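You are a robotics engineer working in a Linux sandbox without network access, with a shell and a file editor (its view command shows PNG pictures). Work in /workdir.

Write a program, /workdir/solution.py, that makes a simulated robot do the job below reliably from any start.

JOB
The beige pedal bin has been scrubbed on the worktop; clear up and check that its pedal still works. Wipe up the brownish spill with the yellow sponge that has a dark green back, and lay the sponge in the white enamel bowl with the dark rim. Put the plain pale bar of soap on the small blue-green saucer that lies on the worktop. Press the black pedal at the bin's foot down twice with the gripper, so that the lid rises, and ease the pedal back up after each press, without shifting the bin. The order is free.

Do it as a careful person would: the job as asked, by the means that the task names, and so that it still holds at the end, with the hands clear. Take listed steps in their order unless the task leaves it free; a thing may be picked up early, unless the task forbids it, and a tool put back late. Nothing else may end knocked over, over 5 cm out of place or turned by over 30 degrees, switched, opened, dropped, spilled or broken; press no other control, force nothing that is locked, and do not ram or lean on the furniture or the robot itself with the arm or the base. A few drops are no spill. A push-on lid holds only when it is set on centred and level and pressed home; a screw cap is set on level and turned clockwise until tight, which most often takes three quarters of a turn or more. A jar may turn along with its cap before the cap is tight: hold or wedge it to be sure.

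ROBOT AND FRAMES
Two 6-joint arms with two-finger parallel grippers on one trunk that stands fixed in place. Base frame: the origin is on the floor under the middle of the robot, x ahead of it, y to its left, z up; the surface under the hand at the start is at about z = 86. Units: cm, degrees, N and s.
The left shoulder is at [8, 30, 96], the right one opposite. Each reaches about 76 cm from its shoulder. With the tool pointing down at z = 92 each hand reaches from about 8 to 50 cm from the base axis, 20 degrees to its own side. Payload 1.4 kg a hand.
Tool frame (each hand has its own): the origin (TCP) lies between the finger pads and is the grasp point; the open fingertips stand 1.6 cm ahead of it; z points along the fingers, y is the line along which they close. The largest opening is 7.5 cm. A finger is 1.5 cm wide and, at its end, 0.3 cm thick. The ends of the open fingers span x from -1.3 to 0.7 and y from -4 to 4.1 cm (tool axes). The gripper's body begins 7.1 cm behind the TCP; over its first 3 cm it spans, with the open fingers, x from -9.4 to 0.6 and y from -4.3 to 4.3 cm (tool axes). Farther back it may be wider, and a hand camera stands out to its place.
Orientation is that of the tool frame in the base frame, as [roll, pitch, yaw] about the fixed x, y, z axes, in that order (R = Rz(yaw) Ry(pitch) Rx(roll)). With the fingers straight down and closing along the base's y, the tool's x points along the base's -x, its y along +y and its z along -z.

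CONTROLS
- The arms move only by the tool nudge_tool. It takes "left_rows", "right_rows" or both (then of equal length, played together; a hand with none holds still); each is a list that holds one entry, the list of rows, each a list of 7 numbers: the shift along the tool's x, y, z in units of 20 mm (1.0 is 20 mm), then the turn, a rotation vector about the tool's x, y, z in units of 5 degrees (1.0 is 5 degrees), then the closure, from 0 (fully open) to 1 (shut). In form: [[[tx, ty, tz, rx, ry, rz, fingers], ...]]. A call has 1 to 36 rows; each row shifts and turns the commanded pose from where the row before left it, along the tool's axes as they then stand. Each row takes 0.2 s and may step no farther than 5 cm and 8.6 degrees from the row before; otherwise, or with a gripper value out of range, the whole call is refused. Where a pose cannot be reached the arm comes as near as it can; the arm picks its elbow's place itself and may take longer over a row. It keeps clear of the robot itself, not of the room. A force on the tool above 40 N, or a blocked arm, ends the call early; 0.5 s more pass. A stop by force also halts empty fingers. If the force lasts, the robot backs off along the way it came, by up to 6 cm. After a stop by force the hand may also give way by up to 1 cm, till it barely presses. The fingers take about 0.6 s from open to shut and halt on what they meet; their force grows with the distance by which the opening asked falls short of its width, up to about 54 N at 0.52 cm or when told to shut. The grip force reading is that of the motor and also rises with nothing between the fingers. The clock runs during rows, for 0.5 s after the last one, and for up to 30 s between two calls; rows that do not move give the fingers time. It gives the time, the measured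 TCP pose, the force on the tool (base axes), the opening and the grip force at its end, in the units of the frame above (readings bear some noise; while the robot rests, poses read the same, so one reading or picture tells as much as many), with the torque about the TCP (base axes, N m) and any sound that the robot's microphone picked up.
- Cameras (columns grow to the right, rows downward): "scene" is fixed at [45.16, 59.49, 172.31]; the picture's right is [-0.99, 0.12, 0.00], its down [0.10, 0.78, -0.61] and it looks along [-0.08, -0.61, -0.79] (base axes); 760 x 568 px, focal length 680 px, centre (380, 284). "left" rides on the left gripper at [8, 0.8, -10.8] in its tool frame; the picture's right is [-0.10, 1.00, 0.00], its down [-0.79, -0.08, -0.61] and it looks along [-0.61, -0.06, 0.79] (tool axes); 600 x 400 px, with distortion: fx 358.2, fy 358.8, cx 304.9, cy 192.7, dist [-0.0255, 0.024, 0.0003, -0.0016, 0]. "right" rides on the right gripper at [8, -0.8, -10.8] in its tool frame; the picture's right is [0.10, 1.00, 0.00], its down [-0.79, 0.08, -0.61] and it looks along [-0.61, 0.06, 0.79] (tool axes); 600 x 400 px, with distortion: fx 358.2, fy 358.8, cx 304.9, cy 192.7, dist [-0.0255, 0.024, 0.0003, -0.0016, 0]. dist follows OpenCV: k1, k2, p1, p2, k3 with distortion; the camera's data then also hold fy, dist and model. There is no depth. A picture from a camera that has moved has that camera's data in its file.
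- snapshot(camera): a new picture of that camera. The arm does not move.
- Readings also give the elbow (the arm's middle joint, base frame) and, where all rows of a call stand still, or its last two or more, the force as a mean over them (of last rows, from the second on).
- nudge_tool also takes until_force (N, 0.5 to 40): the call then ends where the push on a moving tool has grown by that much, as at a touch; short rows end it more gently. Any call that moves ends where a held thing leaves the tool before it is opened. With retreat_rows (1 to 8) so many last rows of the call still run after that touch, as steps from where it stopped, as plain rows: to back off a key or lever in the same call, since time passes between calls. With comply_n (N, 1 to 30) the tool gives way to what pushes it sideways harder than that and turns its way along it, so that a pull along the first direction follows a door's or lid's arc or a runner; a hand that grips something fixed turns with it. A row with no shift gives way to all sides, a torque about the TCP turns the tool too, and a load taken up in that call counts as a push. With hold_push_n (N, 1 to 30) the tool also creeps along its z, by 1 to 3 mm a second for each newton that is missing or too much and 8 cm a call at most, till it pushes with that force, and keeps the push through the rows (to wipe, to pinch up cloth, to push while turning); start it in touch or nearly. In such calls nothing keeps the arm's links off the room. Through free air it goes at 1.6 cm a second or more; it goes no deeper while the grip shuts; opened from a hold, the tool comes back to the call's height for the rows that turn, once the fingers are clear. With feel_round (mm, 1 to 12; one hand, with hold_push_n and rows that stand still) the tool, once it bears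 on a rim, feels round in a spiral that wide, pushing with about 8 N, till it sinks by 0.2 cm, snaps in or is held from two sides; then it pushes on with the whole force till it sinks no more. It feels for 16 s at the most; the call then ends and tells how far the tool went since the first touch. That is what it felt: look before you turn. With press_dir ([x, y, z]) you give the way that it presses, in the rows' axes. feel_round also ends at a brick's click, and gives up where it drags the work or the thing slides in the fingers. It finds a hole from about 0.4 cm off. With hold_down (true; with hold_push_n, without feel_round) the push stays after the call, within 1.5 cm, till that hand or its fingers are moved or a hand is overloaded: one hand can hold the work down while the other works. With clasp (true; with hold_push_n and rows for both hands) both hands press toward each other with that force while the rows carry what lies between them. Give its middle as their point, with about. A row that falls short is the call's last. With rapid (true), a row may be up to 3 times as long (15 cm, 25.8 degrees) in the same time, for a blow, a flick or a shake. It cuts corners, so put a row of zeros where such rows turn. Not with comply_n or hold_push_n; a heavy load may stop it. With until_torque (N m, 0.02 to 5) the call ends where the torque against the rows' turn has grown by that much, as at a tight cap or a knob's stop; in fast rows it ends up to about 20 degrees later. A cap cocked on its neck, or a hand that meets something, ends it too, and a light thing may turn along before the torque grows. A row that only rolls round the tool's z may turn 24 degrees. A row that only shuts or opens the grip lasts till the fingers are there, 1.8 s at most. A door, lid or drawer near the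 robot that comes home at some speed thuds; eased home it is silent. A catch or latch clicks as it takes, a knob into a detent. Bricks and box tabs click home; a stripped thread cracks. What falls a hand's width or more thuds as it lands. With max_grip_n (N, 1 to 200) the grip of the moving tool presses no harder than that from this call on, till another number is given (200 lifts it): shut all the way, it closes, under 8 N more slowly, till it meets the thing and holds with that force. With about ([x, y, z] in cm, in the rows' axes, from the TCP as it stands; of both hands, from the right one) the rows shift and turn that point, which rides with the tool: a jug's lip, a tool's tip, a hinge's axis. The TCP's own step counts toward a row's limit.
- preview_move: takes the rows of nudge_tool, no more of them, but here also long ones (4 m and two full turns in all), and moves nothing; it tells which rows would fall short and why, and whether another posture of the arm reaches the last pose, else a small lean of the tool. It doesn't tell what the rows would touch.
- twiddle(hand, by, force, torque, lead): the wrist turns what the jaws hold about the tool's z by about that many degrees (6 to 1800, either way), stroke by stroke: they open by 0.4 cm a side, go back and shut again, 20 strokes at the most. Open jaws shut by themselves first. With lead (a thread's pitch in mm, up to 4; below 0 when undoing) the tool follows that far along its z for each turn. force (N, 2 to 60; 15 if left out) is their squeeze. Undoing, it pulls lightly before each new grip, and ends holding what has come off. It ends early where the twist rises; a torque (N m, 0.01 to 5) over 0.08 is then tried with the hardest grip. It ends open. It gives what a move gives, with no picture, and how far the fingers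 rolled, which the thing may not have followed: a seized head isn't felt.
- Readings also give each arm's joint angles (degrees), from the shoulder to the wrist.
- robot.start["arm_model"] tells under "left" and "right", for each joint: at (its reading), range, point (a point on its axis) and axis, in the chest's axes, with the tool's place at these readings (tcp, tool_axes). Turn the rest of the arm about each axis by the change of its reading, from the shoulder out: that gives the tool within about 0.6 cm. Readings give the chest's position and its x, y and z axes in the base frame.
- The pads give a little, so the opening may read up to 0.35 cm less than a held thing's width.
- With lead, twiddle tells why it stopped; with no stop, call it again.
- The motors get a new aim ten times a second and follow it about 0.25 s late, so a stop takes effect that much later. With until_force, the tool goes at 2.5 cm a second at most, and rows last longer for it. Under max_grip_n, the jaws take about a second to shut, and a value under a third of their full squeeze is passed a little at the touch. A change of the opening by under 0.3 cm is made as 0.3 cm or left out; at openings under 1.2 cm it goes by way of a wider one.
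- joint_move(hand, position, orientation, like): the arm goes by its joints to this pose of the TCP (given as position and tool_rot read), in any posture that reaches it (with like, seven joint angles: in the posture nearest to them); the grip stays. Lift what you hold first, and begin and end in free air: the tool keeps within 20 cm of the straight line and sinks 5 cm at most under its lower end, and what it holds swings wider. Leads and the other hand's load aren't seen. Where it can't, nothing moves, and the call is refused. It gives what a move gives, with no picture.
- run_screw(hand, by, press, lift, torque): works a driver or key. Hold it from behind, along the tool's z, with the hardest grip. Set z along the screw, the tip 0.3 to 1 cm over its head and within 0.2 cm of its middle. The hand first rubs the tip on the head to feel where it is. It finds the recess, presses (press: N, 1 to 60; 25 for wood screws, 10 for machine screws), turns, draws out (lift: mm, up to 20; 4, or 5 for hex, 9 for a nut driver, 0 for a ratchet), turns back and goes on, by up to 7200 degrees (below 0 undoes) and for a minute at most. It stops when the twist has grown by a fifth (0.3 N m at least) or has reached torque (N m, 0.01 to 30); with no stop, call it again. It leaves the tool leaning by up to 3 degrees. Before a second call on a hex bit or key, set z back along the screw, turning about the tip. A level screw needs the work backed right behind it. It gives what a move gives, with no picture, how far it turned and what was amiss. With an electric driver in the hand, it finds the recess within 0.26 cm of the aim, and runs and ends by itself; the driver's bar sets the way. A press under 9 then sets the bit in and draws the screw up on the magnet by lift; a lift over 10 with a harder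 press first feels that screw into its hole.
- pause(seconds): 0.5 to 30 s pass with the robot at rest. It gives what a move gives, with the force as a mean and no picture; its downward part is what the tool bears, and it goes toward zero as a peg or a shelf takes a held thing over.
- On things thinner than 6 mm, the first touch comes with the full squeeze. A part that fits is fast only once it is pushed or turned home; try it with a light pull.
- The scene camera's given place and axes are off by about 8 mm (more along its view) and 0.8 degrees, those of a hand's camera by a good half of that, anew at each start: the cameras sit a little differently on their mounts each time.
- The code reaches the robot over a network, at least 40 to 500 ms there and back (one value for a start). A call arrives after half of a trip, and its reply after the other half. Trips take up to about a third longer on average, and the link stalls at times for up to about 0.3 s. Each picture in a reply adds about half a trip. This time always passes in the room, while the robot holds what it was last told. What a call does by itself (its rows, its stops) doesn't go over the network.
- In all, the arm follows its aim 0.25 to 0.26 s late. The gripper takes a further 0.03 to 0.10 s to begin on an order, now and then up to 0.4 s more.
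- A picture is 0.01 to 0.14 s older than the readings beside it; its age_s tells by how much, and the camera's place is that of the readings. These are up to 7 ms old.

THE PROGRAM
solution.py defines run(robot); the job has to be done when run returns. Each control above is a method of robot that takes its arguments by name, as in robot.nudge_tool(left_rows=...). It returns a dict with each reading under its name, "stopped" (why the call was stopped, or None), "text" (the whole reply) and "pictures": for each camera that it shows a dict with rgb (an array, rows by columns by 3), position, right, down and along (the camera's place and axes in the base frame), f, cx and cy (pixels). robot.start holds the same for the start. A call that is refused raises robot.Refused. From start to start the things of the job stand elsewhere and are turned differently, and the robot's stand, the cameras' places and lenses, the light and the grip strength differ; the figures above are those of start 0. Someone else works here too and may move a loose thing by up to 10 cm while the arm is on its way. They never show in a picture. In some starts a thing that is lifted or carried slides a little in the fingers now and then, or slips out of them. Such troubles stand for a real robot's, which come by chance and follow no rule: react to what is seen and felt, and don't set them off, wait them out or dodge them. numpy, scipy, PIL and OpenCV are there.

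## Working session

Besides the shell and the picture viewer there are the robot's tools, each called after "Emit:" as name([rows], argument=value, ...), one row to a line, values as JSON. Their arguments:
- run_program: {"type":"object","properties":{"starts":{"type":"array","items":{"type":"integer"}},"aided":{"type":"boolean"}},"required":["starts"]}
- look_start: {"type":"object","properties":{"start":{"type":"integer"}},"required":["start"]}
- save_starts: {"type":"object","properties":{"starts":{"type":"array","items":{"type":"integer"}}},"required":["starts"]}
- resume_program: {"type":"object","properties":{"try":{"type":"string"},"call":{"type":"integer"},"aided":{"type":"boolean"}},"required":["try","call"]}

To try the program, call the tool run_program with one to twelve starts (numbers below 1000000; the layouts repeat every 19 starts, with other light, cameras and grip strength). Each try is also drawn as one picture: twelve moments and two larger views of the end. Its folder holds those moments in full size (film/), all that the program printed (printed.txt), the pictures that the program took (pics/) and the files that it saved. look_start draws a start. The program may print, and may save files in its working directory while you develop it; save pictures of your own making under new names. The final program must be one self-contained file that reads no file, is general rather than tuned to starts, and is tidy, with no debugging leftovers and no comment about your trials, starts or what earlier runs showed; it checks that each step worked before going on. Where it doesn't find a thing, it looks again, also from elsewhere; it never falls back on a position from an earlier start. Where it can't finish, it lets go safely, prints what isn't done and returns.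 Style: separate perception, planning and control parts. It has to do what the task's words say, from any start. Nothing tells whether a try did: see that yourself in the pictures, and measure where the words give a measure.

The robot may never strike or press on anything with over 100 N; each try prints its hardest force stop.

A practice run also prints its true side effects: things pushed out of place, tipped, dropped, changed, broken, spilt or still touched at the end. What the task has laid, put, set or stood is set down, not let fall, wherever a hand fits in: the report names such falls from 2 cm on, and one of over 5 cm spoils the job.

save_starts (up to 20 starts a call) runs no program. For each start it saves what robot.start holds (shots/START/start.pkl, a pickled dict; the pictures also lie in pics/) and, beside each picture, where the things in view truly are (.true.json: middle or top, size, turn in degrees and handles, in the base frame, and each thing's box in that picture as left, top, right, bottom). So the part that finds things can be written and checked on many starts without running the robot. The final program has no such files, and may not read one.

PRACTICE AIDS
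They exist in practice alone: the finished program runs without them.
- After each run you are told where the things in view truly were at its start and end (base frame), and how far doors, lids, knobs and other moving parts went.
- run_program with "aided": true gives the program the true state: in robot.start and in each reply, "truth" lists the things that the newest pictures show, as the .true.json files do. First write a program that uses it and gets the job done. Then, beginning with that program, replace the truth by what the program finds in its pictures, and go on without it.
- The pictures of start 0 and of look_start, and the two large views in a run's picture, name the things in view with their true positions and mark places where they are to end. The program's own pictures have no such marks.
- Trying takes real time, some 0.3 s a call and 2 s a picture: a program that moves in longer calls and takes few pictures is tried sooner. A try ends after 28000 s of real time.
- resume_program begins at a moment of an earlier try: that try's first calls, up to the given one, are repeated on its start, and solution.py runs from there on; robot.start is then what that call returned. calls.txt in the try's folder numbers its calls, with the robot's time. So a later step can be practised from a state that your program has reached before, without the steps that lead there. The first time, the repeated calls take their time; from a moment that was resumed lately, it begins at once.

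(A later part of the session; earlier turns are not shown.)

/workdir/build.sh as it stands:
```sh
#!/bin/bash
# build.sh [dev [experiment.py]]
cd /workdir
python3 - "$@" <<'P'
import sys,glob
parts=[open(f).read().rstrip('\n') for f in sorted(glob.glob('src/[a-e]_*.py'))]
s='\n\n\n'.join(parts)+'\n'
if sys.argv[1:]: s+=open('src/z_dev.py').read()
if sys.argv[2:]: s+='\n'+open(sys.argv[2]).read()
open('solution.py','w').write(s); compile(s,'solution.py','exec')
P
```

View /workdir/tmp/v.png

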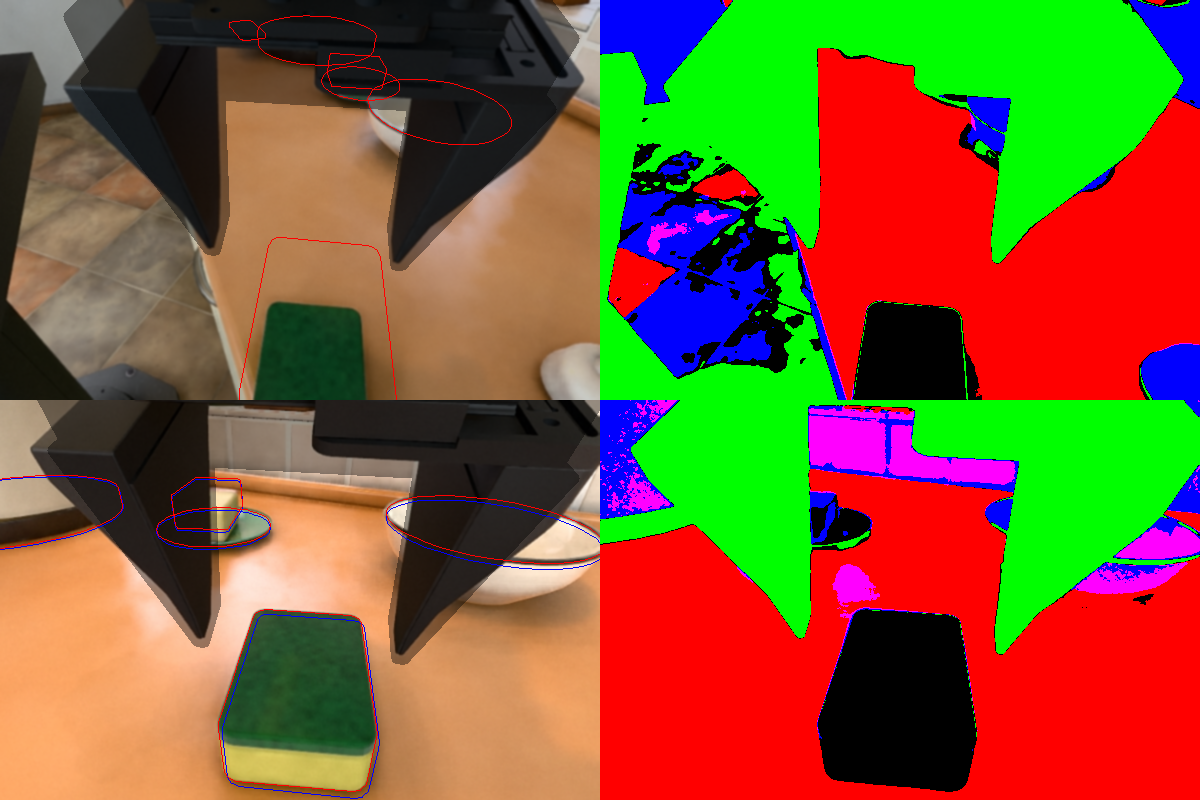

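```bash
cd /workdir && ./build.sh dev && wc -l src/* solution.py
```

```text
   185 src/a_geometry.py
   680 src/b_perception.py
   332 src/c_planning.py
   141 src/d_control.py
   371 src/e_job.py
    40 src/kin.py
    54 src/kin0.py
    58 src/p0.py
    65 src/z_dev.py
  1782 solution.py
  3708 total
```

```bash
cd /workdir && cat src/a_geometry* src/b_perception*
```

```text
"""Clear up the worktop and test the pedal bin.

The soap goes on the saucer, the spill is wiped up, the sponge goes in the bowl
and the bin's pedal is pressed twice.  Parts: geometry, perception, planning,
control and the job itself.  Units are cm, degrees and N, in the base frame.
"""
from contextlib import suppress
from dataclasses import dataclass
from functools import cached_property
from itertools import product

import cv2
import numpy as np
from scipy import ndimage

# =============================================================================
# Geometry
# =============================================================================

TOP = 86.0                              # height of the worktop
UP = np.array([0.0, 0.0, 1.0])
SIDE = {"left": 1, "right": -1}
SHOULDER_AHEAD, UPPER_ARM, FOREARM, WRIST_LINK = 2.0, 26.39, 25.23, 7.39
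ELBOW_STRAIGHT = 13.77                  # the elbow's reading with the arm stretched
JOINT_STIFFNESS = np.array([8000, 8000, 8000, 1000, 1000, 1000])    # N cm a radian
WRIST_IN_TOOL = np.array([-4.37, 0.0, -16.65])


def turn(vector):
    """Rotation matrix of a rotation vector."""
    return cv2.Rodrigues(np.radians(np.asarray(vector, float)))[0]


def turn_vector(matrix):
    return np.degrees(cv2.Rodrigues(matrix)[0].ravel())


def from_rpy(roll, pitch, yaw):
    return turn([0, 0, yaw]) @ turn([0, pitch, 0]) @ turn([roll, 0, 0])


def heading(angle):
    return np.array([np.cos(np.radians(angle)), np.sin(np.radians(angle)), 0.0])


def azimuth(vector):
    return float(np.degrees(np.arctan2(vector[1], vector[0])))


def wrap(angle, period=360):
    return (angle + period / 2) % period - period / 2


def apart(a, b):
    """Distance of two points seen from above."""
    return float(np.hypot(a[0] - b[0], a[1] - b[1]))


@dataclass(frozen=True)
class Pose:
    p: np.ndarray
    R: np.ndarray

    @staticmethod
    def of(values):
        """From x, y, z, roll, pitch, yaw."""
        return Pose(np.array(values[:3], float), from_rpy(*values[3:]))

    @staticmethod
    def flat(point, yaw, z=TOP):
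        return Pose.of([point[0], point[1], z, 0, 0, yaw])

    @staticmethod
    def tool(point, bearing, tilt):
        """Fingers down, then raised by tilt toward the bearing; they close level."""
        return Pose(np.array(point, float), from_rpy(0, 180 - tilt, bearing))

    @property
    def values(self):
        R = self.R
        return np.r_[self.p, np.degrees([np.arctan2(R[2, 1], R[2, 2]), -np.arcsin(np.clip(R[2, 0], -1, 1))]), self.yaw]

    @property
    def yaw(self):
        return azimuth(self.R[:, 0])

    @property
    def inverse(self):
        return Pose(-self.R.T @ self.p, self.R.T)

    def __matmul__(self, other):
        return Pose(self.p + self.R @ other.p, self.R @ other.R)

    def carry(self, points):
        return np.asarray(points, float) @ self.R.T + self.p

    def shifted(self, shift):
        return Pose(self.p + shift, self.R)

    def twisted(self, twist):
        """Shifted by twist[:3] and turned about its own origin by twist[3:]."""
        return Pose(self.p + twist[:3], turn(twist[3:]) @ self.R)

    def twist_to(self, other):
        return np.r_[other.p - self.p, turn_vector(other.R @ self.R.T)]


def arm_base(hand):
    return np.array([6.0, 30.0 * SIDE[hand], 96.0])


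def nearer_hand(point):
    return min(SIDE, key=lambda hand: apart(point, arm_base(hand)))


def other_hand(hand):
    return next(other for other in SIDE if other != hand)


def chain(first, last, count):
    return np.linspace(np.array(first, float), np.array(last, float), count)


def hand_balls(hand, gap):
    """Balls (x, y, z, radius) in the tool frame that fill the gripper and its camera."""
    y, lens = gap / 2, 0.8 * SIDE[hand]
    half = np.vstack([chain([0.4, y + 0.15, 1.35, 0.25], [0.0, y + 1.1, -6.5, 0.8], 10),
                      chain([-1.1, y + 0.15, 1.35, 0.25], [-4.5, y + 1.0, -4.5, 0.8], 4),
                      chain([-2.0, y + 1.0, -6.4, 1.0], [-8.6, y + 1.0, -6.4, 1.0], 4),
                      chain([-0.9, 3.2, -8.6, 1.7], [-7.9, 3.2, -8.6, 1.7], 4)])
    return np.vstack([half, half * [1, -1, 1, 1],
                      chain([-0.9, 0, -8.6, 1.7], [-7.9, 0, -8.6, 1.7], 3),
                      chain([-4.4, 0, -11.5, 3.2], [-4.4, 0, -16.6, 3.2], 3),
                      chain([0.0, 0, -13.0, 0.8], [6.5, lens, -11.7, 0.8], 5),
                      [[8.7, lens, -11.7, 1.7]]])


class Posture:
    """The joints and links of an arm whose tool is at a pose."""

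    def __init__(self, hand, tool):
        base, fingers = arm_base(hand), tool.R[:, 2]
        wrist = tool.carry(WRIST_IN_TOOL)
        swing = azimuth(wrist - base)
        ahead, across = heading(swing), heading(swing + 90)
        pitch = np.arctan2(fingers @ ahead, fingers[2]) % (2 * np.pi)
        link = np.sin(pitch) * ahead + np.cos(pitch) * UP
        shoulder, knuckle = base + SHOULDER_AHEAD * ahead, wrist - WRIST_LINK * link
        span = knuckle - shoulder
        self.stretch = float(np.linalg.norm(span))
        bend = np.arccos(np.clip((self.stretch ** 2 - UPPER_ARM ** 2 - FOREARM ** 2) / (2 * UPPER_ARM * FOREARM), -1, 1))
        lean = np.arctan2(span @ ahead, span[2]) - np.arctan2(FOREARM * np.sin(bend), UPPER_ARM + FOREARM * np.cos(bend))
        elbow = shoulder + UPPER_ARM * (np.sin(lean) * ahead + np.cos(lean) * UP)
        under = np.cos(pitch) * ahead - np.sin(pitch) * UP
        sideways = np.arcsin(np.clip(fingers @ across, -1, 1))
        roll = np.arctan2(-under @ tool.R[:, 1], under @ tool.R[:, 0])
        self.tool = tool
        self.joints = np.r_[swing, np.degrees([lean, bend, pitch - lean - bend, sideways, roll])]
        self.joints += [0, 0, ELBOW_STRAIGHT, -ELBOW_STRAIGHT, 0, 0]
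        self.pivots = np.array([base, shoulder, elbow, knuckle, wrist, wrist])
        self.axes = np.array([UP, across, across, across, under, fingers])

    @property
    def jacobian(self):
        """The tool's twist for a degree of each joint."""
        return np.vstack([np.radians(np.cross(self.axes, self.tool.p - self.pivots).T), self.axes.T])

    def pressing(self, force, point=(0, 0, 0)):
        """The pose to aim at so that the soft joints keep this posture while a point of the tool exerts a force."""
        torques = np.cross(self.axes, self.tool.carry(point) - self.pivots) @ force
        aim = self.tool
        for pivot, axis, angle in list(zip(self.pivots, self.axes, np.degrees(torques / JOINT_STIFFNESS)))[::-1]:
            aim = Pose(pivot, turn(angle * axis)) @ aim.shifted(-pivot)
        return aim

    @property
    def balls(self):
        """Balls that fill the links from the shoulder to the wrist's motor."""
        _, shoulder, elbow, knuckle, wrist, _ = self.pivots
        return np.vstack([chain([*shoulder, 4.5], [*elbow, 6.0], 6), chain([*elbow, 7.5], [*knuckle, 4.5], 7),
                          chain([*(wrist + 1.5 * self.axes[4]), 3.5], [*(wrist - 6.0 * self.axes[4]), 4.0], 3)])


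def carry_balls(pose, balls):
    return np.c_[pose.carry(balls[:, :3]), balls[:, 3]]
# =============================================================================
# Perception
# =============================================================================

WORK_X, WORK_Y = (24.0, 92.0), (-70.0, 70.0)    # where things are looked for
STRAY = 14.0                                    # how far from its last place a thing is sought
FINGERTIP = np.array([0.55, 0.15, 1.55])        # a finger's apex; y counts from its pad
PEDAL_TOP, PEDAL_TO_BIN = 4.25, 15.0
BIN_RADIUS, BIN_HEIGHT = 12.5, 38.0
BOWL_RADIUS, BOWL_HEIGHT = 8.5, 5.6
SAUCER_RADIUS, SAUCER_HEIGHT = 6.4, 1.2


def ring(radius, z, count=48, x=0.0):
    angles = np.linspace(0, 2 * np.pi, count, endpoint=False)
    return np.c_[x + radius * np.cos(angles), radius * np.sin(angles), np.full(count, z)]


def grid(length, width, z, count=4):
    return np.array([[length * u, width * v, z] for u, v in product(np.linspace(-0.5, 0.5, count), repeat=2)])


def rounded_box(length, width, low, high, corner, edge):
    layers = ((low, edge), (low + 0.3 * edge, 0.3 * edge), (low + edge, 0),
              (high - edge, 0), (high - 0.3 * edge, 0.3 * edge), (high, edge))
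    quarters = ((1, 1, 0), (-1, 1, 90), (-1, -1, 180), (1, -1, 270))
    return np.array([[u * (length / 2 - corner), v * (width / 2 - corner), z] + (corner - inset) * heading(start + angle)
                     for (z, inset), (u, v, start), angle in product(layers, quarters, (0, 30, 60, 90))])


@dataclass(frozen=True)
class Model:
    """What a thing looks like.  Its frame lies at the middle of its foot."""
    size: tuple         # length, width, height
    parts: tuple        # convex point sets that make its outline
    colour: str         # the colour that the outline bounds
    probes: tuple       # (points, colour, least share of them that has this colour); the first holds from any side
    yaws: tuple         # turns that a search tries


def block_model(size, corner, edge, colour, face):
    length, width, height = size
    probes = ((grid(length - 2, width - 2, height / 2), colour, 0.4), (grid(length - 2, width - 2, height), face, 0.4),
              (ring(length, 1.0, 16), "worktop", 0.0))
    return Model(size, (rounded_box(length, width, 0, height, corner, edge),), colour, probes, (0, 30, 60, 90, 120, 150))


MODELS = {
    "bowl": Model((2 * BOWL_RADIUS, 2 * BOWL_RADIUS, BOWL_HEIGHT), (ring(BOWL_RADIUS - 0.15, BOWL_HEIGHT - 0.15),), "white",
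                  ((ring(6, BOWL_HEIGHT, 12), "white", 0.5), (ring(BOWL_RADIUS, BOWL_HEIGHT, 24), "line", 0.35),
                   (ring(13, 3.0, 16), "worktop", 0.15)), (0,)),
    "saucer": Model((2 * SAUCER_RADIUS, 2 * SAUCER_RADIUS, SAUCER_HEIGHT),
                    (np.vstack([ring(SAUCER_RADIUS, SAUCER_HEIGHT - 0.1), ring(SAUCER_RADIUS, SAUCER_HEIGHT - 0.25)]),), "teal",
                    ((ring(5.3, 1.0, 20), "teal", 0.25), (ring(8.5, 1.0, 16), "worktop", 0.2)), (0,)),
    "sponge": block_model((9.5, 6.5, 3.15), 0.7, 0.15, "sponge", "green"),
    "soap": block_model((8.5, 5.5, 3.5), 0.45, 0.4, "soap", "soap"),
    "pedal": Model((4.8, 9.3, PEDAL_TOP),
                   (rounded_box(4.8, 9.3, PEDAL_TOP - 0.85, PEDAL_TOP, 1.0, 0.2),
                    np.vstack([ring(BIN_RADIUS - 0.3, z, x=PEDAL_TO_BIN) for z in (-0.1, 2.2)])), "black",
                   ((grid(3.2, 7.4, PEDAL_TOP), "black", 0.6),
                    (grid(2, 14, 1.0) - [7.5, 0, 0], "worktop", 0.4),
                    (np.vstack([ring(9, z, 8, PEDAL_TO_BIN) for z in (9, 14)]), "white", 0.5)), (-30, 0, 30)),
}
BACKGROUNDS = {"soap": ("worktop", "warm", "teal"), "sponge": ("worktop", "warm")}


def sample(image, pixels):
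    """The image at the pixels, between its points; zero outside it."""
    flat = np.asarray(pixels, np.float32).reshape(-1, 2)
    padded = np.resize(flat, (-(-len(flat) // 1000), 1000, 2))
    values = cv2.remap(image, padded, None, cv2.INTER_LINEAR)
    return values.reshape(-1, *image.shape[2:])[:len(flat)].reshape(*np.shape(pixels)[:-1], *image.shape[2:])


def disc(diameter):
    return cv2.getStructuringElement(cv2.MORPH_ELLIPSE, (diameter, diameter))


class View:
    """One picture, freed of distortion, with its colours and edges."""

    def __init__(self, name, picture, tool=None, gap=0.0):
        self.name, self.gap = name, gap
        self.focal = np.array([picture["f"], picture.get("fy", picture["f"])])
        self.centre = np.array([picture["cx"], picture["cy"]]) - 0.5
        left, _, right = np.linalg.svd(np.array([picture["right"], picture["down"], picture["along"]]).T)
        camera = Pose(np.array(picture["position"], float), left @ right)
        self.carrier = camera if tool is None else tool
        self.mount = self.carrier.inverse @ camera
        rgb = np.asarray(picture["rgb"], np.float32) / 255
        if "dist" in picture:
            K = np.array([[self.focal[0], 0, self.centre[0]], [0, self.focal[1], self.centre[1]], [0, 0, 1]])
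            maps = cv2.initUndistortRectifyMap(K, np.array(picture["dist"], float), None, K, rgb.shape[1::-1], cv2.CV_32FC1)
            rgb = cv2.remap(rgb, *maps, cv2.INTER_LINEAR, borderMode=cv2.BORDER_REPLICATE)
        self.rgb = cv2.GaussianBlur(rgb, (0, 0), 0.7)
        self.lab = cv2.cvtColor(self.rgb, cv2.COLOR_RGB2Lab)
        self.open = np.ones(rgb.shape[:2], np.float32)      # 0 where the robot is in the way
        self.found_edges = {}

    def camera(self, errors):
        """The camera's pose, given the twists of its carrier and of its mount."""
        return self.carrier.twisted(errors[:6]) @ self.mount.twisted(errors[6:12])

    def project(self, camera, points):
        local = (points - camera.p) @ camera.R
        return local[..., :2] / np.maximum(local[..., 2:], 0.5) * self.focal + self.centre

    def scale(self, camera, point):
        """Pixels to the centimetre at a point."""
        return self.focal[0] / max(np.linalg.norm(point - camera.p), 8.0)

    def region(self, corners):
        """The pixels within a convex outline."""
        return cv2.fillConvexPoly(np.zeros(self.open.shape, np.uint8), corners.clip(-5000, 5000).round().astype(np.int32), 1)

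    def cover(self, camera, points, margin):
        """Marks what these points enclose as hidden."""
        hull = cv2.convexHull(self.project(camera, points).clip(-5000, 5000).astype(np.int32))
        cv2.fillConvexPoly(self.open, hull, 0)
        cv2.polylines(self.open, [hull], True, 0, 2 * margin)

    def cover_balls(self, camera, balls, margin):
        for ball in balls[(balls[:, :3] - camera.p) @ camera.R[:, 2] > balls[:, 3] + margin]:
            radius = self.focal[0] * (ball[3] + margin) / ((ball[:3] - camera.p) @ camera.R[:, 2])
            cv2.circle(self.open, self.project(camera, ball[:3]).astype(int).tolist(), int(radius), 0, -1)

    @cached_property
    def colours(self):
        light, a, b = cv2.split(self.lab)
        hue, chroma = np.degrees(np.arctan2(b, a)) % 360, np.hypot(a, b)
        thin_dark = cv2.morphologyEx(light, cv2.MORPH_BLACKHAT, disc(9)) > 14
        redness = a - np.interp(b, [18, 40, 52], [4.0, 8.0, 1.0])      # glare and lamp glow pale the worktop
        green = (hue > 115) & (hue < np.where(light < 45, 185, 158)) & (a < -9) & (light < 62)
        masks = {
            "worktop": (redness > 0) & (light > 24) & (chroma > 30 - 0.45 * np.maximum(light - 35, 0)),
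            "warm": (a > 2) & (b > 12) & (light > 20),                  # the worktop, also in shade or mirroring a thing
            "soap": (redness < -1.5) & (hue < 120) & (chroma > np.where(a < -2, 12, 19)) & (light > 30),
            "sponge": (redness < -1.5) & (hue < 158) & (chroma > 14) & ((light > 35) | (a < -7)) | green,
            "green": green,
            "teal": (hue > 145) & (hue < 230) & (chroma > 8) & (light > 35),
            "white": (light > 48) & (chroma < 32) & (a < 9) & (a > -9),
            "black": (light < 42) & (chroma < 23) & (a > -7),
            "line": cv2.dilate(thin_dark.astype(np.uint8), disc(5)) > 0,
< truncated lines 329-613 >
...ew, pixel) for pixel in expected.reshape(2, 2)]
        if any(tip is None for tip in seen):
            return False
        stiffness, miss = np.linalg.inv(matrix @ self.spread @ matrix.T), np.ravel(seen) - expected
        spread = np.linalg.inv(stiffness + slope.T @ slope / 1.5 ** 2)
        step = spread @ slope.T @ miss / 1.5 ** 2
        if step @ stiffness @ step + np.sum((miss - slope @ step) ** 2) / 1.5 ** 2 > 2 * self.SURPRISE:
            return False
        self.absorb(matrix, matrix @ self.mean + step, spread)
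        return True

    def track(self, view, thing):
        """Looks for a thing where it is believed to be."""
        matrix = np.vstack([self.errors_of(view), self.pick(thing)])
        match = match_outline(view, MODELS[thing], matrix @ self.mean, matrix @ self.spread @ matrix.T)
        if match is None or match.surprise > self.SURPRISE:
            return None
        self.absorb(matrix, match.values, match.spread)
        return match

    def try_at(self, view, model, pose, deviations):
        """Matches a thing near a pose without taking the result on."""
        errors = self.errors_of(view)
        spread = np.diag(np.r_[np.zeros(12), np.square(deviations)])
        spread[:12, :12] = errors @ self.spread @ errors.T
        return match_outline(view, model, np.r_[errors @ self.mean, pose.values], spread)

    def search(self, view, thing, near=None, deviations=LYING):
        """Looks for a thing on the worktop and forgets its old place if it is found."""
        model = MODELS[thing]
        tries = [(self.try_at(view, model, pose, deviations), pose) for pose in likely_places(view, self.camera(view), model, near)]
        tries = [(match, pose) for match, pose in tries if match and match.support >= 0.36
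                 and match.surprise < self.SURPRISE and looks_right(view, model, match)]
        if not tries:
            return None
        match, pose = max(tries, key=lambda pair: pair[0].support)
        self.reset(thing, deviations, pose.values)
        self.absorb(np.vstack([self.errors_of(view), self.pick(thing)]), match.values, match.spread)
        return match


CELL = 0.25
PLAN = np.stack(np.meshgrid(np.arange(*WORK_X, CELL), np.arange(*WORK_Y, CELL), [TOP], indexing="ij"), axis=-1)[:, :, 0]


def cells_of(points):
    """Row and column of points in the plan of the worktop."""
    return tuple(np.round((np.asarray(points)[..., k] - PLAN[0, 0, k]) / CELL).astype(int).clip(0, PLAN.shape[k] - 1) for k in (0, 1))


def solid_of(thing):
    """Point sets that enclose all of a thing."""
    extra = {"bowl": [np.vstack([ring(BOWL_RADIUS, BOWL_HEIGHT), ring(7.5, 2.8), ring(4.5, 0)])],
             "pedal": [np.vstack([ring(BIN_RADIUS + 0.5, z, x=PEDAL_TO_BIN) for z in (0, BIN_HEIGHT)]),
                       np.vstack([grid(6, 11, z) for z in (BIN_HEIGHT - 6, BIN_HEIGHT - 2)])]}
    return list(MODELS[thing].parts) + extra.get(thing, [])


def padded_block(thing):
    length, width, height = MODELS[thing].size
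    return rounded_box(length + 1, width + 1, -0.7, height + 0.7, 1, 0)


class TopView:
    """A picture laid flat on the worktop, without what the robot and the known things hide."""

    def __init__(self, view, camera, things):
        for thing, pose in things.items():
            for part in solid_of(thing):
                points = pose.carry(part)
                if ((points - camera.p) @ camera.R[:, 2]).max() > 0:
                    view.cover(camera, points, int(1 + 0.5 * view.scale(camera, pose.p)))
        pixels, rays = view.project(camera, PLAN), PLAN - camera.p
        steep = -rays[..., 2] > 0.3 * np.linalg.norm(rays, axis=2)
        self.seen = (sample(view.open, pixels) > 0.99) & steep & (rays @ camera.R[:, 2] > 1)
        self.bare = self.seen & (sample(view.colours["worktop"], pixels) > 0.5)
        self.tone = np.log(sample(view.rgb, pixels) + 0.02)

    def clutter(self):
        """Cells round small things that the bare worktop surrounds."""
        labels, count = ndimage.label(ndimage.binary_opening(self.seen & ~self.bare))
        rims = (ndimage.grey_dilation(labels, size=7) * (labels == 0)).ravel()
        surrounded = np.bincount(rims, self.bare.ravel(), count + 1) > 0.7 * np.bincount(rims, minlength=count + 1)
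        areas = np.bincount(labels.ravel()) * CELL ** 2
        return cv2.dilate((((areas > 2.5) & (areas < 130) & surrounded)[labels] & (labels > 0)).astype(np.uint8), disc(17)) > 0

    def above_ground(self, values):
        """Values less their median over the worktop round about."""
        valid = ndimage.binary_erosion(self.bare, iterations=2)
        if not valid.any():
            return np.zeros(values.shape)
        weight = cv2.GaussianBlur(valid.astype(np.float32), (0, 0), 5 / CELL) + 1e-6
        filled = np.where(valid, values, cv2.GaussianBlur(values * valid, (0, 0), 5 / CELL) / weight)
        ground = ndimage.median_filter(filled[::4, ::4], 17)
        return np.where(valid, cv2.GaussianBlur(filled, (0, 0), 1) - cv2.resize(ground, values.shape[::-1]), 0)

    def stains(self, least_area):
        """Sharp-edged patches that lack blue and are no shadows: (strength, points)."""
        blueness = self.tone[..., 2] - self.tone[..., 0]
        tint, shade = self.above_ground(blueness), self.above_ground(self.tone[..., 0])
        inland = ndimage.binary_erosion(self.bare, iterations=3)
        steepness = ndimage.maximum_filter(np.hypot(*np.gradient(cv2.GaussianBlur(blueness, (0, 0), 1))) * inland, 5)
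        labels, _ = ndimage.label(ndimage.binary_opening((tint < -0.09) & (shade > -0.2), iterations=2))
        found = []
        for label in np.flatnonzero(np.bincount(labels.ravel())[1:] * CELL ** 2 >= least_area) + 1:
            patch = ndimage.binary_fill_holes(labels == label)
            depth = ndimage.distance_transform_edt(patch)
            outward = ndimage.binary_dilation(patch, iterations=4) & ~ndimage.binary_dilation(patch)
            border, free = inland & (depth == 1), self.bare[outward].mean()
            step = np.median(tint[outward]) - np.median(tint[(depth > 1) & (depth <= 4)])
            if patch.sum() * CELL ** 2 < 200 and border.any() and step > 0.1 and free > 0.72 and np.median(shade[outward]) > -0.08:
                strength = min(np.median(steepness[border]) - 0.035, 0.035) * (free - 0.6) * depth.max() ** 2
                if strength > 0:
                    found.append((strength, PLAN[ndimage.binary_dilation(patch, iterations=2)]))
        return found


class World:
    """What the pictures have shown: the things, the free worktop, clutter and stains."""

    def __init__(self):
        self.belief = Belief()
        self.bare = np.zeros(PLAN.shape[:2], bool)
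        self.clutter_distance = np.full(PLAN.shape[:2], 100.0)
        self.edge_distance = np.zeros(PLAN.shape[:2])
        self.spills = []                # point sets on the worktop that still want wiping
        self.lost = set(MODELS)         # things that may be anywhere
        self.handled = set()            # things that may lie on something else

    def open_view(self, name, picture, arms):
        """A view with the robot masked out, and what the hands other than its own hold."""
        belief = self.belief
        view = View(name, picture, arms[name].reading, arms[name].gap) if name in arms else View(name, picture)
        for hand, arm in arms.items():
            if hand == name:
                belief.advance(hand, arm.reading)
                if arm.gap > 7:
                    belief.learn_mount(view)
                for hull in finger_hulls(arm.gap):
                    view.cover(belief.mount(view), hull, 5)
            else:
                tool, camera = belief.true_pose(hand, arm.reading), belief.camera(view)
                view.cover_balls(camera, np.vstack([carry_balls(tool, hand_balls(hand, arm.gap)), Posture(hand, tool).balls]), 2.5)
                if arm.load:
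                    view.cover(camera, (tool @ arm.in_tool).carry(padded_block(arm.load)), 8)
        return view

    def locate_load(self, view, thing, in_tool):
        """The pose in the tool frame of a held thing, lower if a hand's view shows that it has slid; masks it out."""
        tool, model = self.belief.true_pose(view.name, view.carrier), MODELS[thing]
        matches = [self.belief.try_at(view, model, (tool @ in_tool).shifted(-drop * UP), Belief.HELD) for drop in (0, 1.2, 2.4)]
        match = max(filter(None, matches), key=lambda match: match.support, default=None)
        if match:
            seen = view.carrier.twisted(match.values[:6]).inverse @ match.pose
            slide = (tool @ in_tool).carry(model.parts[0])[:, 2].min() - (tool @ seen).carry(model.parts[0])[:, 2].min()
            if slide > 0.8:
                in_tool = tool.inverse @ (tool @ in_tool).shifted(-slide * UP)
        view.cover(self.belief.mount(view), in_tool.carry(padded_block(thing)), 5)
        view.found_edges.clear()
        return in_tool

    def vacant(self, view, thing):
        """Whether a view shows bare worktop where a thing is believed to be; None if that place is hidden."""
        camera, pose, (length, width, height) = self.belief.camera(view), self.belief.pose(thing), MODELS[thing].size
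        bare = view.share("bare", camera, pose.carry(ring(0.38 * min(length, width), 0.85 * height, 24)), None)
        return None if bare is None else bare > 0.5 and camera.p[2] - pose.p[2] > 0.3 * apart(camera.p, pose.p)

    def recognise(self, view, things):
        """Updates these things from a view and returns the ones that it shows."""
        seen = {thing for thing in things if thing not in self.lost and self.belief.track(view, thing)}
        for thing in (thing for thing in things if thing not in seen):
            near, vacant = (None, False) if thing in self.lost else (self.belief.pose(thing).p, self.vacant(view, thing))
            if vacant is not None and self.belief.search(view, thing, near, Belief.PROPPED if thing in self.handled else Belief.LYING):
                seen.add(thing)
            elif vacant:
                self.lost.add(thing)
        self.lost -= seen
        return seen

    def top_view(self, view):
        return TopView(view, self.belief.camera(view), self.belief.things)

    def map_worktop(self, tops):
        """Takes the worktop's extent, its free parts and clutter from top views."""
        self.bare = sum(top.bare for top in tops) > np.maximum(sum(top.seen for top in tops) / 2, 1)
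        hull = cv2.convexHull(np.argwhere(ndimage.binary_opening(self.bare, iterations=6))[:, ::-1].astype(np.int32))
        if hull is not None:
            self.edge_distance = ndimage.distance_transform_edt(cv2.fillConvexPoly(np.zeros(self.bare.shape, np.uint8), hull, 1)) * CELL
        votes = sum(top.clutter() for top in tops)
        clutter = votes > np.maximum(0.6 * ndimage.maximum_filter(votes, 81), 1)
        for thing, pose in self.belief.things.items():
            for part in MODELS[thing].parts:
                points = pose.carry(part)
                clutter &= np.hypot(*(PLAN - points.mean(axis=0))[..., :2].T).T > np.ptp(points[:, :2], axis=0).max() / 2 + 3.5
        if clutter.any():
            self.clutter_distance = np.maximum(ndimage.distance_transform_edt(~clutter) * CELL - 0.5, 0)

    def find_spills(self, tops):
        """Notes the stain within reach that top views agree on most, and any other nearly as plain."""
        stains = [(strength, points) for top in tops for strength, points in top.stains(least_area=10)
                  if apart(points[0], arm_base(nearer_hand(points[0]))) < 64 and self.edge_distance[cells_of(points)].min() > 5]
        stains.sort(key=lambda stain: -stain[0])
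        groups = []
        while stains:
            middle = stains[0][1].mean(axis=0)
            groups.append([stain for stain in stains if apart(stain[1].mean(axis=0), middle) < 4])
            stains = [stain for stain in stains if apart(stain[1].mean(axis=0), middle) >= 4]
        totals = np.array([sum(strength for strength, _ in group) for group in groups])
        self.spills = []
        for index in np.argsort(-totals)[:2]:
            votes = np.zeros(PLAN.shape[:2], int)
            for _, points in groups[index] + groups[index][:1]:
                votes[cells_of(points)] += 1
            if totals[index] > totals.max() / 2:
                self.spills.append(PLAN[votes >= 2])

    def leftovers(self, view, spill):
        """Whether a view shows a stain at a spill's place, and the share of that place that it shows."""
        top = self.top_view(view)
        old = np.zeros(PLAN.shape[:2], bool)
        old[cells_of(spill)] = True
        near = ndimage.distance_transform_edt(~old) * CELL < 2.5
        return any(near[cells_of(points)].mean() > 0.7 for _, points in top.stains(least_area=1.5)), top.bare[old].mean()

    def sponge_in_bowl(self, view):
        """Whether a view shows the sponge's green back, and all of it within the bowl's rim."""
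        camera, bowl = self.belief.camera(view), self.belief.pose("bowl")
        rim = outline(view, camera, bowl.carry(np.vstack([ring(BOWL_RADIUS, z) for z in (BOWL_HEIGHT, BOWL_HEIGHT + 1.5)])))
        inside = view.region(rim) > 0
        labels, _ = ndimage.label(view.colours["green"] * view.open > 0)
        green = np.isin(labels, labels[inside]) & (labels > 0)
        return green.sum() > 8 * view.scale(camera, bowl.p) ** 2 and inside[green].mean() > 0.9

    def sponge_hangs_on(self, view, in_tool):
        """Whether a hand's view still shows the sponge where the fingers held it."""
        length, width, height = MODELS["sponge"].size
        return view.share("sponge", view.mount, in_tool.carry(grid(length - 2, width - 2, height, 6)), 0.0) > 0.8

    def lid_darkness(self, view):
        """The share of the bin's top that looks dark, as it does with the lid up; None if it is out of view."""
        points = self.belief.pose("pedal").carry(np.vstack([ring(radius, BIN_HEIGHT - 3.5, 24, PEDAL_TO_BIN) for radius in (3, 6, 9)]))
        camera = self.belief.camera(view)
        return view.share("black", camera, points, None) if camera.p[2] > points[0, 2] + 10 else None

    def free_spots(self, thing, near):
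        """Places with bare worktop all round at which to set a thing down, the nearest first."""
        free = ndimage.binary_closing(self.bare, iterations=4) | (np.hypot(*(PLAN - near)[..., :2].T).T < 6.5)
        for spill in self.spills:
            free[cells_of(spill)] = False
        room = np.min([ndimage.distance_transform_edt(free) * CELL, self.clutter_distance, self.edge_distance], axis=0)
        spots = [spot for spot in PLAN[::12, ::12][room[::12, ::12] > 7]
                 if all(apart(spot, pose.p) > MODELS[other].size[0] / 2 + 8.5 for other, pose in self.belief.things.items() if other != thing)]
        return sorted(spots, key=lambda spot: apart(spot, near))
```

```bash
cd /workdir && sed -n 140,430p src/b_perception.py
```

```text
            "teal": (hue > 145) & (hue < 230) & (chroma > 8) & (light > 35),
            "white": (light > 48) & (chroma < 32) & (a < 9) & (a > -9),
            "black": (light < 42) & (chroma < 23) & (a > -7),
            "line": cv2.dilate(thin_dark.astype(np.uint8), disc(5)) > 0,
        }
        masks["bare"] = masks["worktop"] & (a > 11)
        return {name: mask.astype(np.float32) for name, mask in masks.items()}

    def share(self, colour, camera, points, unseen):
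        """The share of the points in view that has a colour; unseen if hardly any are in view."""
        pixels = self.project(camera, points)
        seen = sample(self.open, pixels) > 0.99
        return float(sample(self.colours[colour], pixels[seen]).mean()) if seen.sum() >= max(3, len(points) / 4) else unseen

    def edges(self, colour):
        """Points and outward normals where a colour meets its background (white: a dark rim)."""
        if colour not in self.found_edges:
            mask = cv2.morphologyEx(self.colours[colour].astype(np.uint8), cv2.MORPH_OPEN, np.ones((3, 3)))
            contours = [c[:, 0].astype(float) for c in cv2.findContours(mask, cv2.RETR_LIST, cv2.CHAIN_APPROX_NONE)[0] if len(c) > 24]
            points = np.vstack([np.zeros((1, 2))] + contours)
            normals = np.vstack([np.ones((1, 2))] + [(np.roll(c, -3, 0) - np.roll(c, 3, 0))[:, ::-1] * [-1, 1] for c in contours])
            normals /= np.linalg.norm(normals, axis=1, keepdims=True) + 1e-9
            steps = np.arange(-3.0, 5.1 if colour == "white" else 3.6, 0.5)
            across = points[:, None] + steps[:, None] * normals[:, None]
            profile = sample(self.lab, across)
            good = sample(self.open, across).min(axis=1) > 0.99
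            if colour == "white":
                light = profile[..., 0]
                depth = np.minimum(light[:, :1] - 12, light[:, -1:]) - light
                weight = np.maximum(depth - 0.6 * depth.max(axis=1, keepdims=True), 0) + 1e-9
                offset = weight @ steps / weight.sum(axis=1)
                good &= depth.max(axis=1) > 5
            else:
                profile = (profile - profile[:, :1]) * [0.4, 1.0, 0.5]
                change = profile[:, -1:]
                share = (profile * change).sum(axis=2) / ((change ** 2).sum(axis=2) + 1)
                offset = steps[-1] + 0.25 - 0.5 * share.clip(0, 1).sum(axis=1)
                behind = sum(self.colours[name] for name in BACKGROUNDS.get(colour, ["worktop"]))
                good &= (sample(behind, across[:, -1]) > 0.5) & (np.linalg.norm(change[:, 0], axis=1) > 5)
            self.found_edges[colour] = (points + offset[:, None] * normals)[good], normals[good]
        return self.found_edges[colour]


def outline(view, camera, points):
    """The corners of a convex part's outline in a picture."""
    pixels = view.project(camera, points)
    return pixels[cv2.convexHull(pixels.astype(np.float32), returnPoints=False).ravel()]


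def outline_distance(view, camera, model, pose, pixels):
    """How far pixels lie outside a thing's outline, and the outline's normal there."""
    distances, normals = [], []
    for part in model.parts:
        corners = outline(view, camera, pose.carry(part))
        sides = (np.roll(corners, -1, 0) - corners)[:, ::-1] * [1, -1]
        sides /= np.linalg.norm(sides, axis=1, keepdims=True) + 1e-9
        beyond = pixels @ sides.T - (corners * sides).sum(axis=1)
        distances.append(beyond.max(axis=1))
        normals.append(sides[beyond.argmax(axis=1)])
    nearest, each = np.argmin(distances, axis=0), np.arange(len(pixels))
    return np.array(distances)[nearest, each], np.array(normals)[nearest, each]


def slopes(function, values, step=0.01):
    base = function(values)
    return base, np.array([function(values + step * unit) - base for unit in np.eye(len(values))]).T / step


@dataclass
class Match:
    """A thing's outline laid over a picture."""
    values: np.ndarray      # the camera's two twists, then the thing's pose
    spread: np.ndarray      # their covariance
    support: float          # share of the outline that lies on edges
    surprise: float         # squared distance from what was expected, in standard deviations

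    @property
    def pose(self):
        return Pose.of(self.values[12:])


def match_outline(view, model, expected, spread):
    """Fits camera errors and a thing's pose to a picture's edges; None if it isn't seen there."""
    values = np.array(expected, float)
    points, normals = view.edges(model.colour)
    scale = view.scale(view.camera(values), values[12:15])
    noise = 0.5 + 0.04 * scale
    stiffness = np.linalg.inv(spread)

    def distance(v, pixels):
        return outline_distance(view, view.camera(v), model, Pose.of(v[12:]), pixels)

    near = np.abs(distance(values, points)[0]) < 4.5 * scale
    points, normals = points[near], normals[near]
    for gate in (3.0, 2.5, 2.0, 1.5, 1.0, 0.7, 0.5, 0.35, 0.25, 0.25):
        gate = max(gate * scale, 2.0)
        off, facing = distance(values, points)
        used = np.flatnonzero((np.abs(off) < gate) & ((facing * normals).sum(axis=1) > 0.6))
        if len(used) < 15:
            return None
        few = points[used[::1 + len(used) // 120]]
        off, slope = slopes(lambda v: distance(v, few)[0], values)
        worth = min(len(used) / scale / 3, 10) / len(few)       # neighbours err alike: 3 cm of edge count once
        weight = worth / noise ** 2 / (1 + (3 * off / gate) ** 2)
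        information = slope.T @ (weight[:, None] * slope) + stiffness
        values -= np.linalg.solve(information, slope.T @ (weight * off) + stiffness @ (values - expected))
    support = judge_outline(view, model, values, points[used], gate)
    if not support:
        return None
    return Match(values, np.linalg.inv(information), support, float((values - expected) @ stiffness @ (values - expected)))


def looks_right(view, model, match):
    """Whether the probes bear a match out, and the thing's colour ends at its outline."""
    camera = view.camera(match.values)
    if any(view.share(colour, camera, match.pose.carry(points), 0.2) < least for points, colour, least in model.probes):
        return False
    along = outline_marks(outline(view, camera, match.pose.carry(model.parts[0])))
    outward = along - along.mean(axis=0)
    beyond = along + outward / np.linalg.norm(outward, axis=1, keepdims=True) * (3 + 0.4 * view.scale(camera, match.pose.p))
    return model.colour in ("white", "black") or sample(view.colours[model.colour] * view.open, beyond).mean() < 0.25


def outline_marks(corners, count=80):
    loop = np.vstack([corners, corners[:1]])
    run = np.r_[0, np.cumsum(np.linalg.norm(np.diff(loop, axis=0), axis=1))]
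    marks = np.linspace(0, run[-1], count, endpoint=False)
    return np.c_[np.interp(marks, run, loop[:, 0]), np.interp(marks, run, loop[:, 1])]


def judge_outline(view, model, values, points, gate):
    """The share of an outline that lies on edges, or 0 if the picture speaks against the thing."""
    camera, pose = view.camera(values), Pose.of(values[12:])
    probes, colour, least = model.probes[0]
    if view.share(colour, camera, pose.carry(probes), 1.0) < least:
        return 0.0
    corners = outline(view, camera, pose.carry(model.parts[0]))
    inside = (cv2.erode(view.region(corners), disc(5)) > 0) & (view.open > 0)
    if inside.sum() < 40 or view.colours["bare"][inside].mean() > 0.08:
        return 0.0
    share = float((np.linalg.norm(outline_marks(corners)[:, None] - points, axis=2).min(axis=1) < gate).mean())
    return share if share >= 0.2 else 0.0


def likely_places(view, camera, model, near=None, count=3):
    """The poses on the worktop, or near a point, at which a picture's colours fit a thing best."""
    spans = (WORK_X, WORK_Y) if near is None else [(middle - STRAY, middle + STRAY) for middle in near[:2]]
    xs, ys = np.meshgrid(*(np.arange(*span) for span in spans), indexing="ij")
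    places = np.stack([xs, ys, np.full(xs.shape, TOP)], axis=-1)
    scores = []
    for yaw in model.yaws:
        score = 1.0
        for probes, colour, _ in model.probes:
            pixels = view.project(camera, places[:, :, None] + Pose.flat([0, 0], yaw, 0).carry(probes))
            score = score * sample(view.colours[colour] * view.open, pixels).mean(axis=2)
        scores.append(ndimage.gaussian_filter(score, 0.8))
    best, found = np.max(scores, axis=0), []
    while len(found) < count and best.max() > 0.04:
        cell = np.unravel_index(best.argmax(), best.shape)
        found.append(Pose.flat(places[cell], model.yaws[np.argmax([score[cell] for score in scores])]))
        best[np.hypot(xs - xs[cell], ys - ys[cell]) < 4] = 0
    return found


def find_fingertip(view, expected):
    """The apex of the dark finger near a pixel, or None if its background is dark too."""
    u, v = expected.round().astype(int)
    light, a, b = cv2.split(view.lab[v - 36:v + 44, u - 36:u + 36])
    tone = light + 0.8 * np.hypot(a, b)
    finger, behind = np.percentile(tone[-10:], 15), np.median(tone[:40])
    labels, count = ndimage.label(tone < (finger + behind) / 2)
    if behind - finger < 35 or not labels[-1].any():
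        return None
    rows, columns = np.nonzero(labels == np.bincount(labels[-1][labels[-1] > 0]).argmax())
    top = rows.min()
    if top < 3 or np.ptp(columns[rows < top + 12]) > 20:
        return None
    return np.array([u - 36 + columns[rows < top + 3].mean(), v - 36 + top - 0.5])


def finger_hulls(gap):
    """Point sets round the two fingers and the body behind them, in the tool frame."""
    finger = np.array([[0.6, 0, 1.6], [-1.3, 0, 1.6], [0.6, 0.3, 1.6], [0.6, 0, -7], [-6, 0, -7], [0.6, 1.9, -6.2]])
    return [(finger + [0, gap / 2, 0]) * [1, side, 1] for side in (1, -1)] + [
        np.array(list(product((0.9, -9.4), (-5.0, 5.0), (-6.3, -8.0))))]


class Belief:
    """A Kalman filter over the things' poses and the errors of cameras and joints."""

    JOINT_OFFSETS = np.array([1.0, 1.0, 1.0, 1.5, 1.8, 2.5])
    JOINT_PLAY = np.array([0.25, 0.3, 0.4, 0.8, 0.9, 0.9])
    WOBBLE = np.array([0.06] * 3 + [0.25] * 3)
    LYING = np.array([4.0, 4.0, 0.05, 0.3, 0.3, 25.0])
    PROPPED = np.array([4.0, 4.0, 0.7, 7.0, 7.0, 25.0])
    HELD = np.array([0.6, 0.6, 0.8, 4.0, 8.0, 4.0])
    SURPRISE = 22.0

    def __init__(self):
        self.slots, self.mean, self.spread = {}, np.zeros(0), np.zeros((0, 0))
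        self.last_joints = {}
        self.reset("scene", [0.7] * 3 + [0.7] * 3)
        self.reset("scene mount", [0.01] * 6)
        for hand in SIDE:
            self.reset(hand, self.JOINT_OFFSETS)
            self.reset(hand + " play", self.JOINT_PLAY)
            self.reset(hand + " wobble", self.WOBBLE)
            self.reset(hand + " mount", [0.3] * 3 + [0.4] * 3)

    def reset(self, name, deviations, values=0.0):
        if name not in self.slots:
            self.slots[name] = slice(len(self.mean), len(self.mean) + 6)
            self.mean, self.spread = np.pad(self.mean, (0, 6)), np.pad(self.spread, (0, 6))
        self.fade(name, 0.0, deviations)
        self.mean[self.slots[name]] = values

    def fade(self, name, kept, deviations):
        """Keeps a share of what is known about a slot and fills up with its usual scatter."""
        slot = self.slots[name]
        self.mean[slot] *= kept
        self.spread[slot] *= kept
        self.spread[:, slot] *= kept
        self.spread[slot, slot] += (1 - kept ** 2) * np.diag(np.square(deviations))

    def pick(self, name):
        return np.eye(len(self.mean))[self.slots[name]]

    def play_kept(self, hand, posture):
        return float(np.exp(-np.linalg.norm(posture.joints - self.last_joints.get(hand, posture.joints)) / 90))

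    def advance(self, hand, reading):
        """Moves on to the posture in which a hand takes its next picture."""
        posture = Posture(hand, reading)
        self.fade(hand + " play", self.play_kept(hand, posture), self.JOINT_PLAY)
        self.fade(hand + " wobble", 0.0, self.WOBBLE)
        self.last_joints[hand] = posture.joints

    def tool_error(self, hand, reading):
        posture = Posture(hand, reading)
        kept = self.play_kept(hand, posture)
        joints = self.mean[self.slots[hand]] + kept * self.mean[self.slots[hand + " play"]]
        return posture.jacobian @ joints + kept * self.mean[self.slots[hand + " wobble"]]

    def true_pose(self, hand, reading):
        return reading.twisted(self.tool_error(hand, reading))

    def reading_for(self, hand, pose):
        """What the arm reads when its tool truly is at a pose."""
        return pose.twisted(-self.tool_error(hand, pose.twisted(-self.tool_error(hand, pose))))

    def errors_of(self, view):
        """The matrix that takes the state to the two twists of a view's camera."""
        name, carrier = view.name, self.pick(view.name)
        if name in SIDE:
            carrier = Posture(name, view.carrier).jacobian @ (carrier + self.pick(name + " play")) + self.pick(name + " wobble")
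        return np.vstack([carrier, self.pick(name + " mount")])

    def camera(self, view):
        return view.camera(self.errors_of(view) @ self.mean)

    def mount(self, view):
        """The pose of a hand's camera in the tool frame."""
        return view.mount.twisted(self.pick(view.name + " mount") @ self.mean)

    def absorb(self, matrix, values, spread):
        """Takes on new values and a new covariance for matrix @ state."""
        before = matrix @ self.spread @ matrix.T
        gain = np.linalg.solve(before, matrix @ self.spread).T
        self.mean += gain @ (values - matrix @ self.mean)
        self.spread -= gain @ (before - spread) @ gain.T
        self.spread = (self.spread + self.spread.T) / 2

    def pose(self, thing):
        return Pose.of(self.mean[self.slots[thing]]) if thing in self.slots else None

    @property
    def things(self):
        return {thing: self.pose(thing) for thing in MODELS if thing in self.slots}

    def doubt(self, thing):
        slot = self.slots[thing]
        return float(np.sqrt(np.trace(self.spread[slot, slot][:2, :2])))

    def learn_mount(self, view):
        """Learns how a hand's camera sits from where it sees the open fingertips."""
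        matrix = self.pick(view.name + " mount")
        tips = (FINGERTIP + [0, view.gap / 2, 0]) * np.array([[1, 1, 1], [1, -1, 1]])
        expected, slope = slopes(lambda twist: view.project(view.mount.twisted(twist), tips).ravel(), matrix @ self.mean)
        seen = [find_fingertip(view, pixel) for pixel in expected.reshape(2, 2)]
        if any(tip is None for tip in seen):
            return False
```

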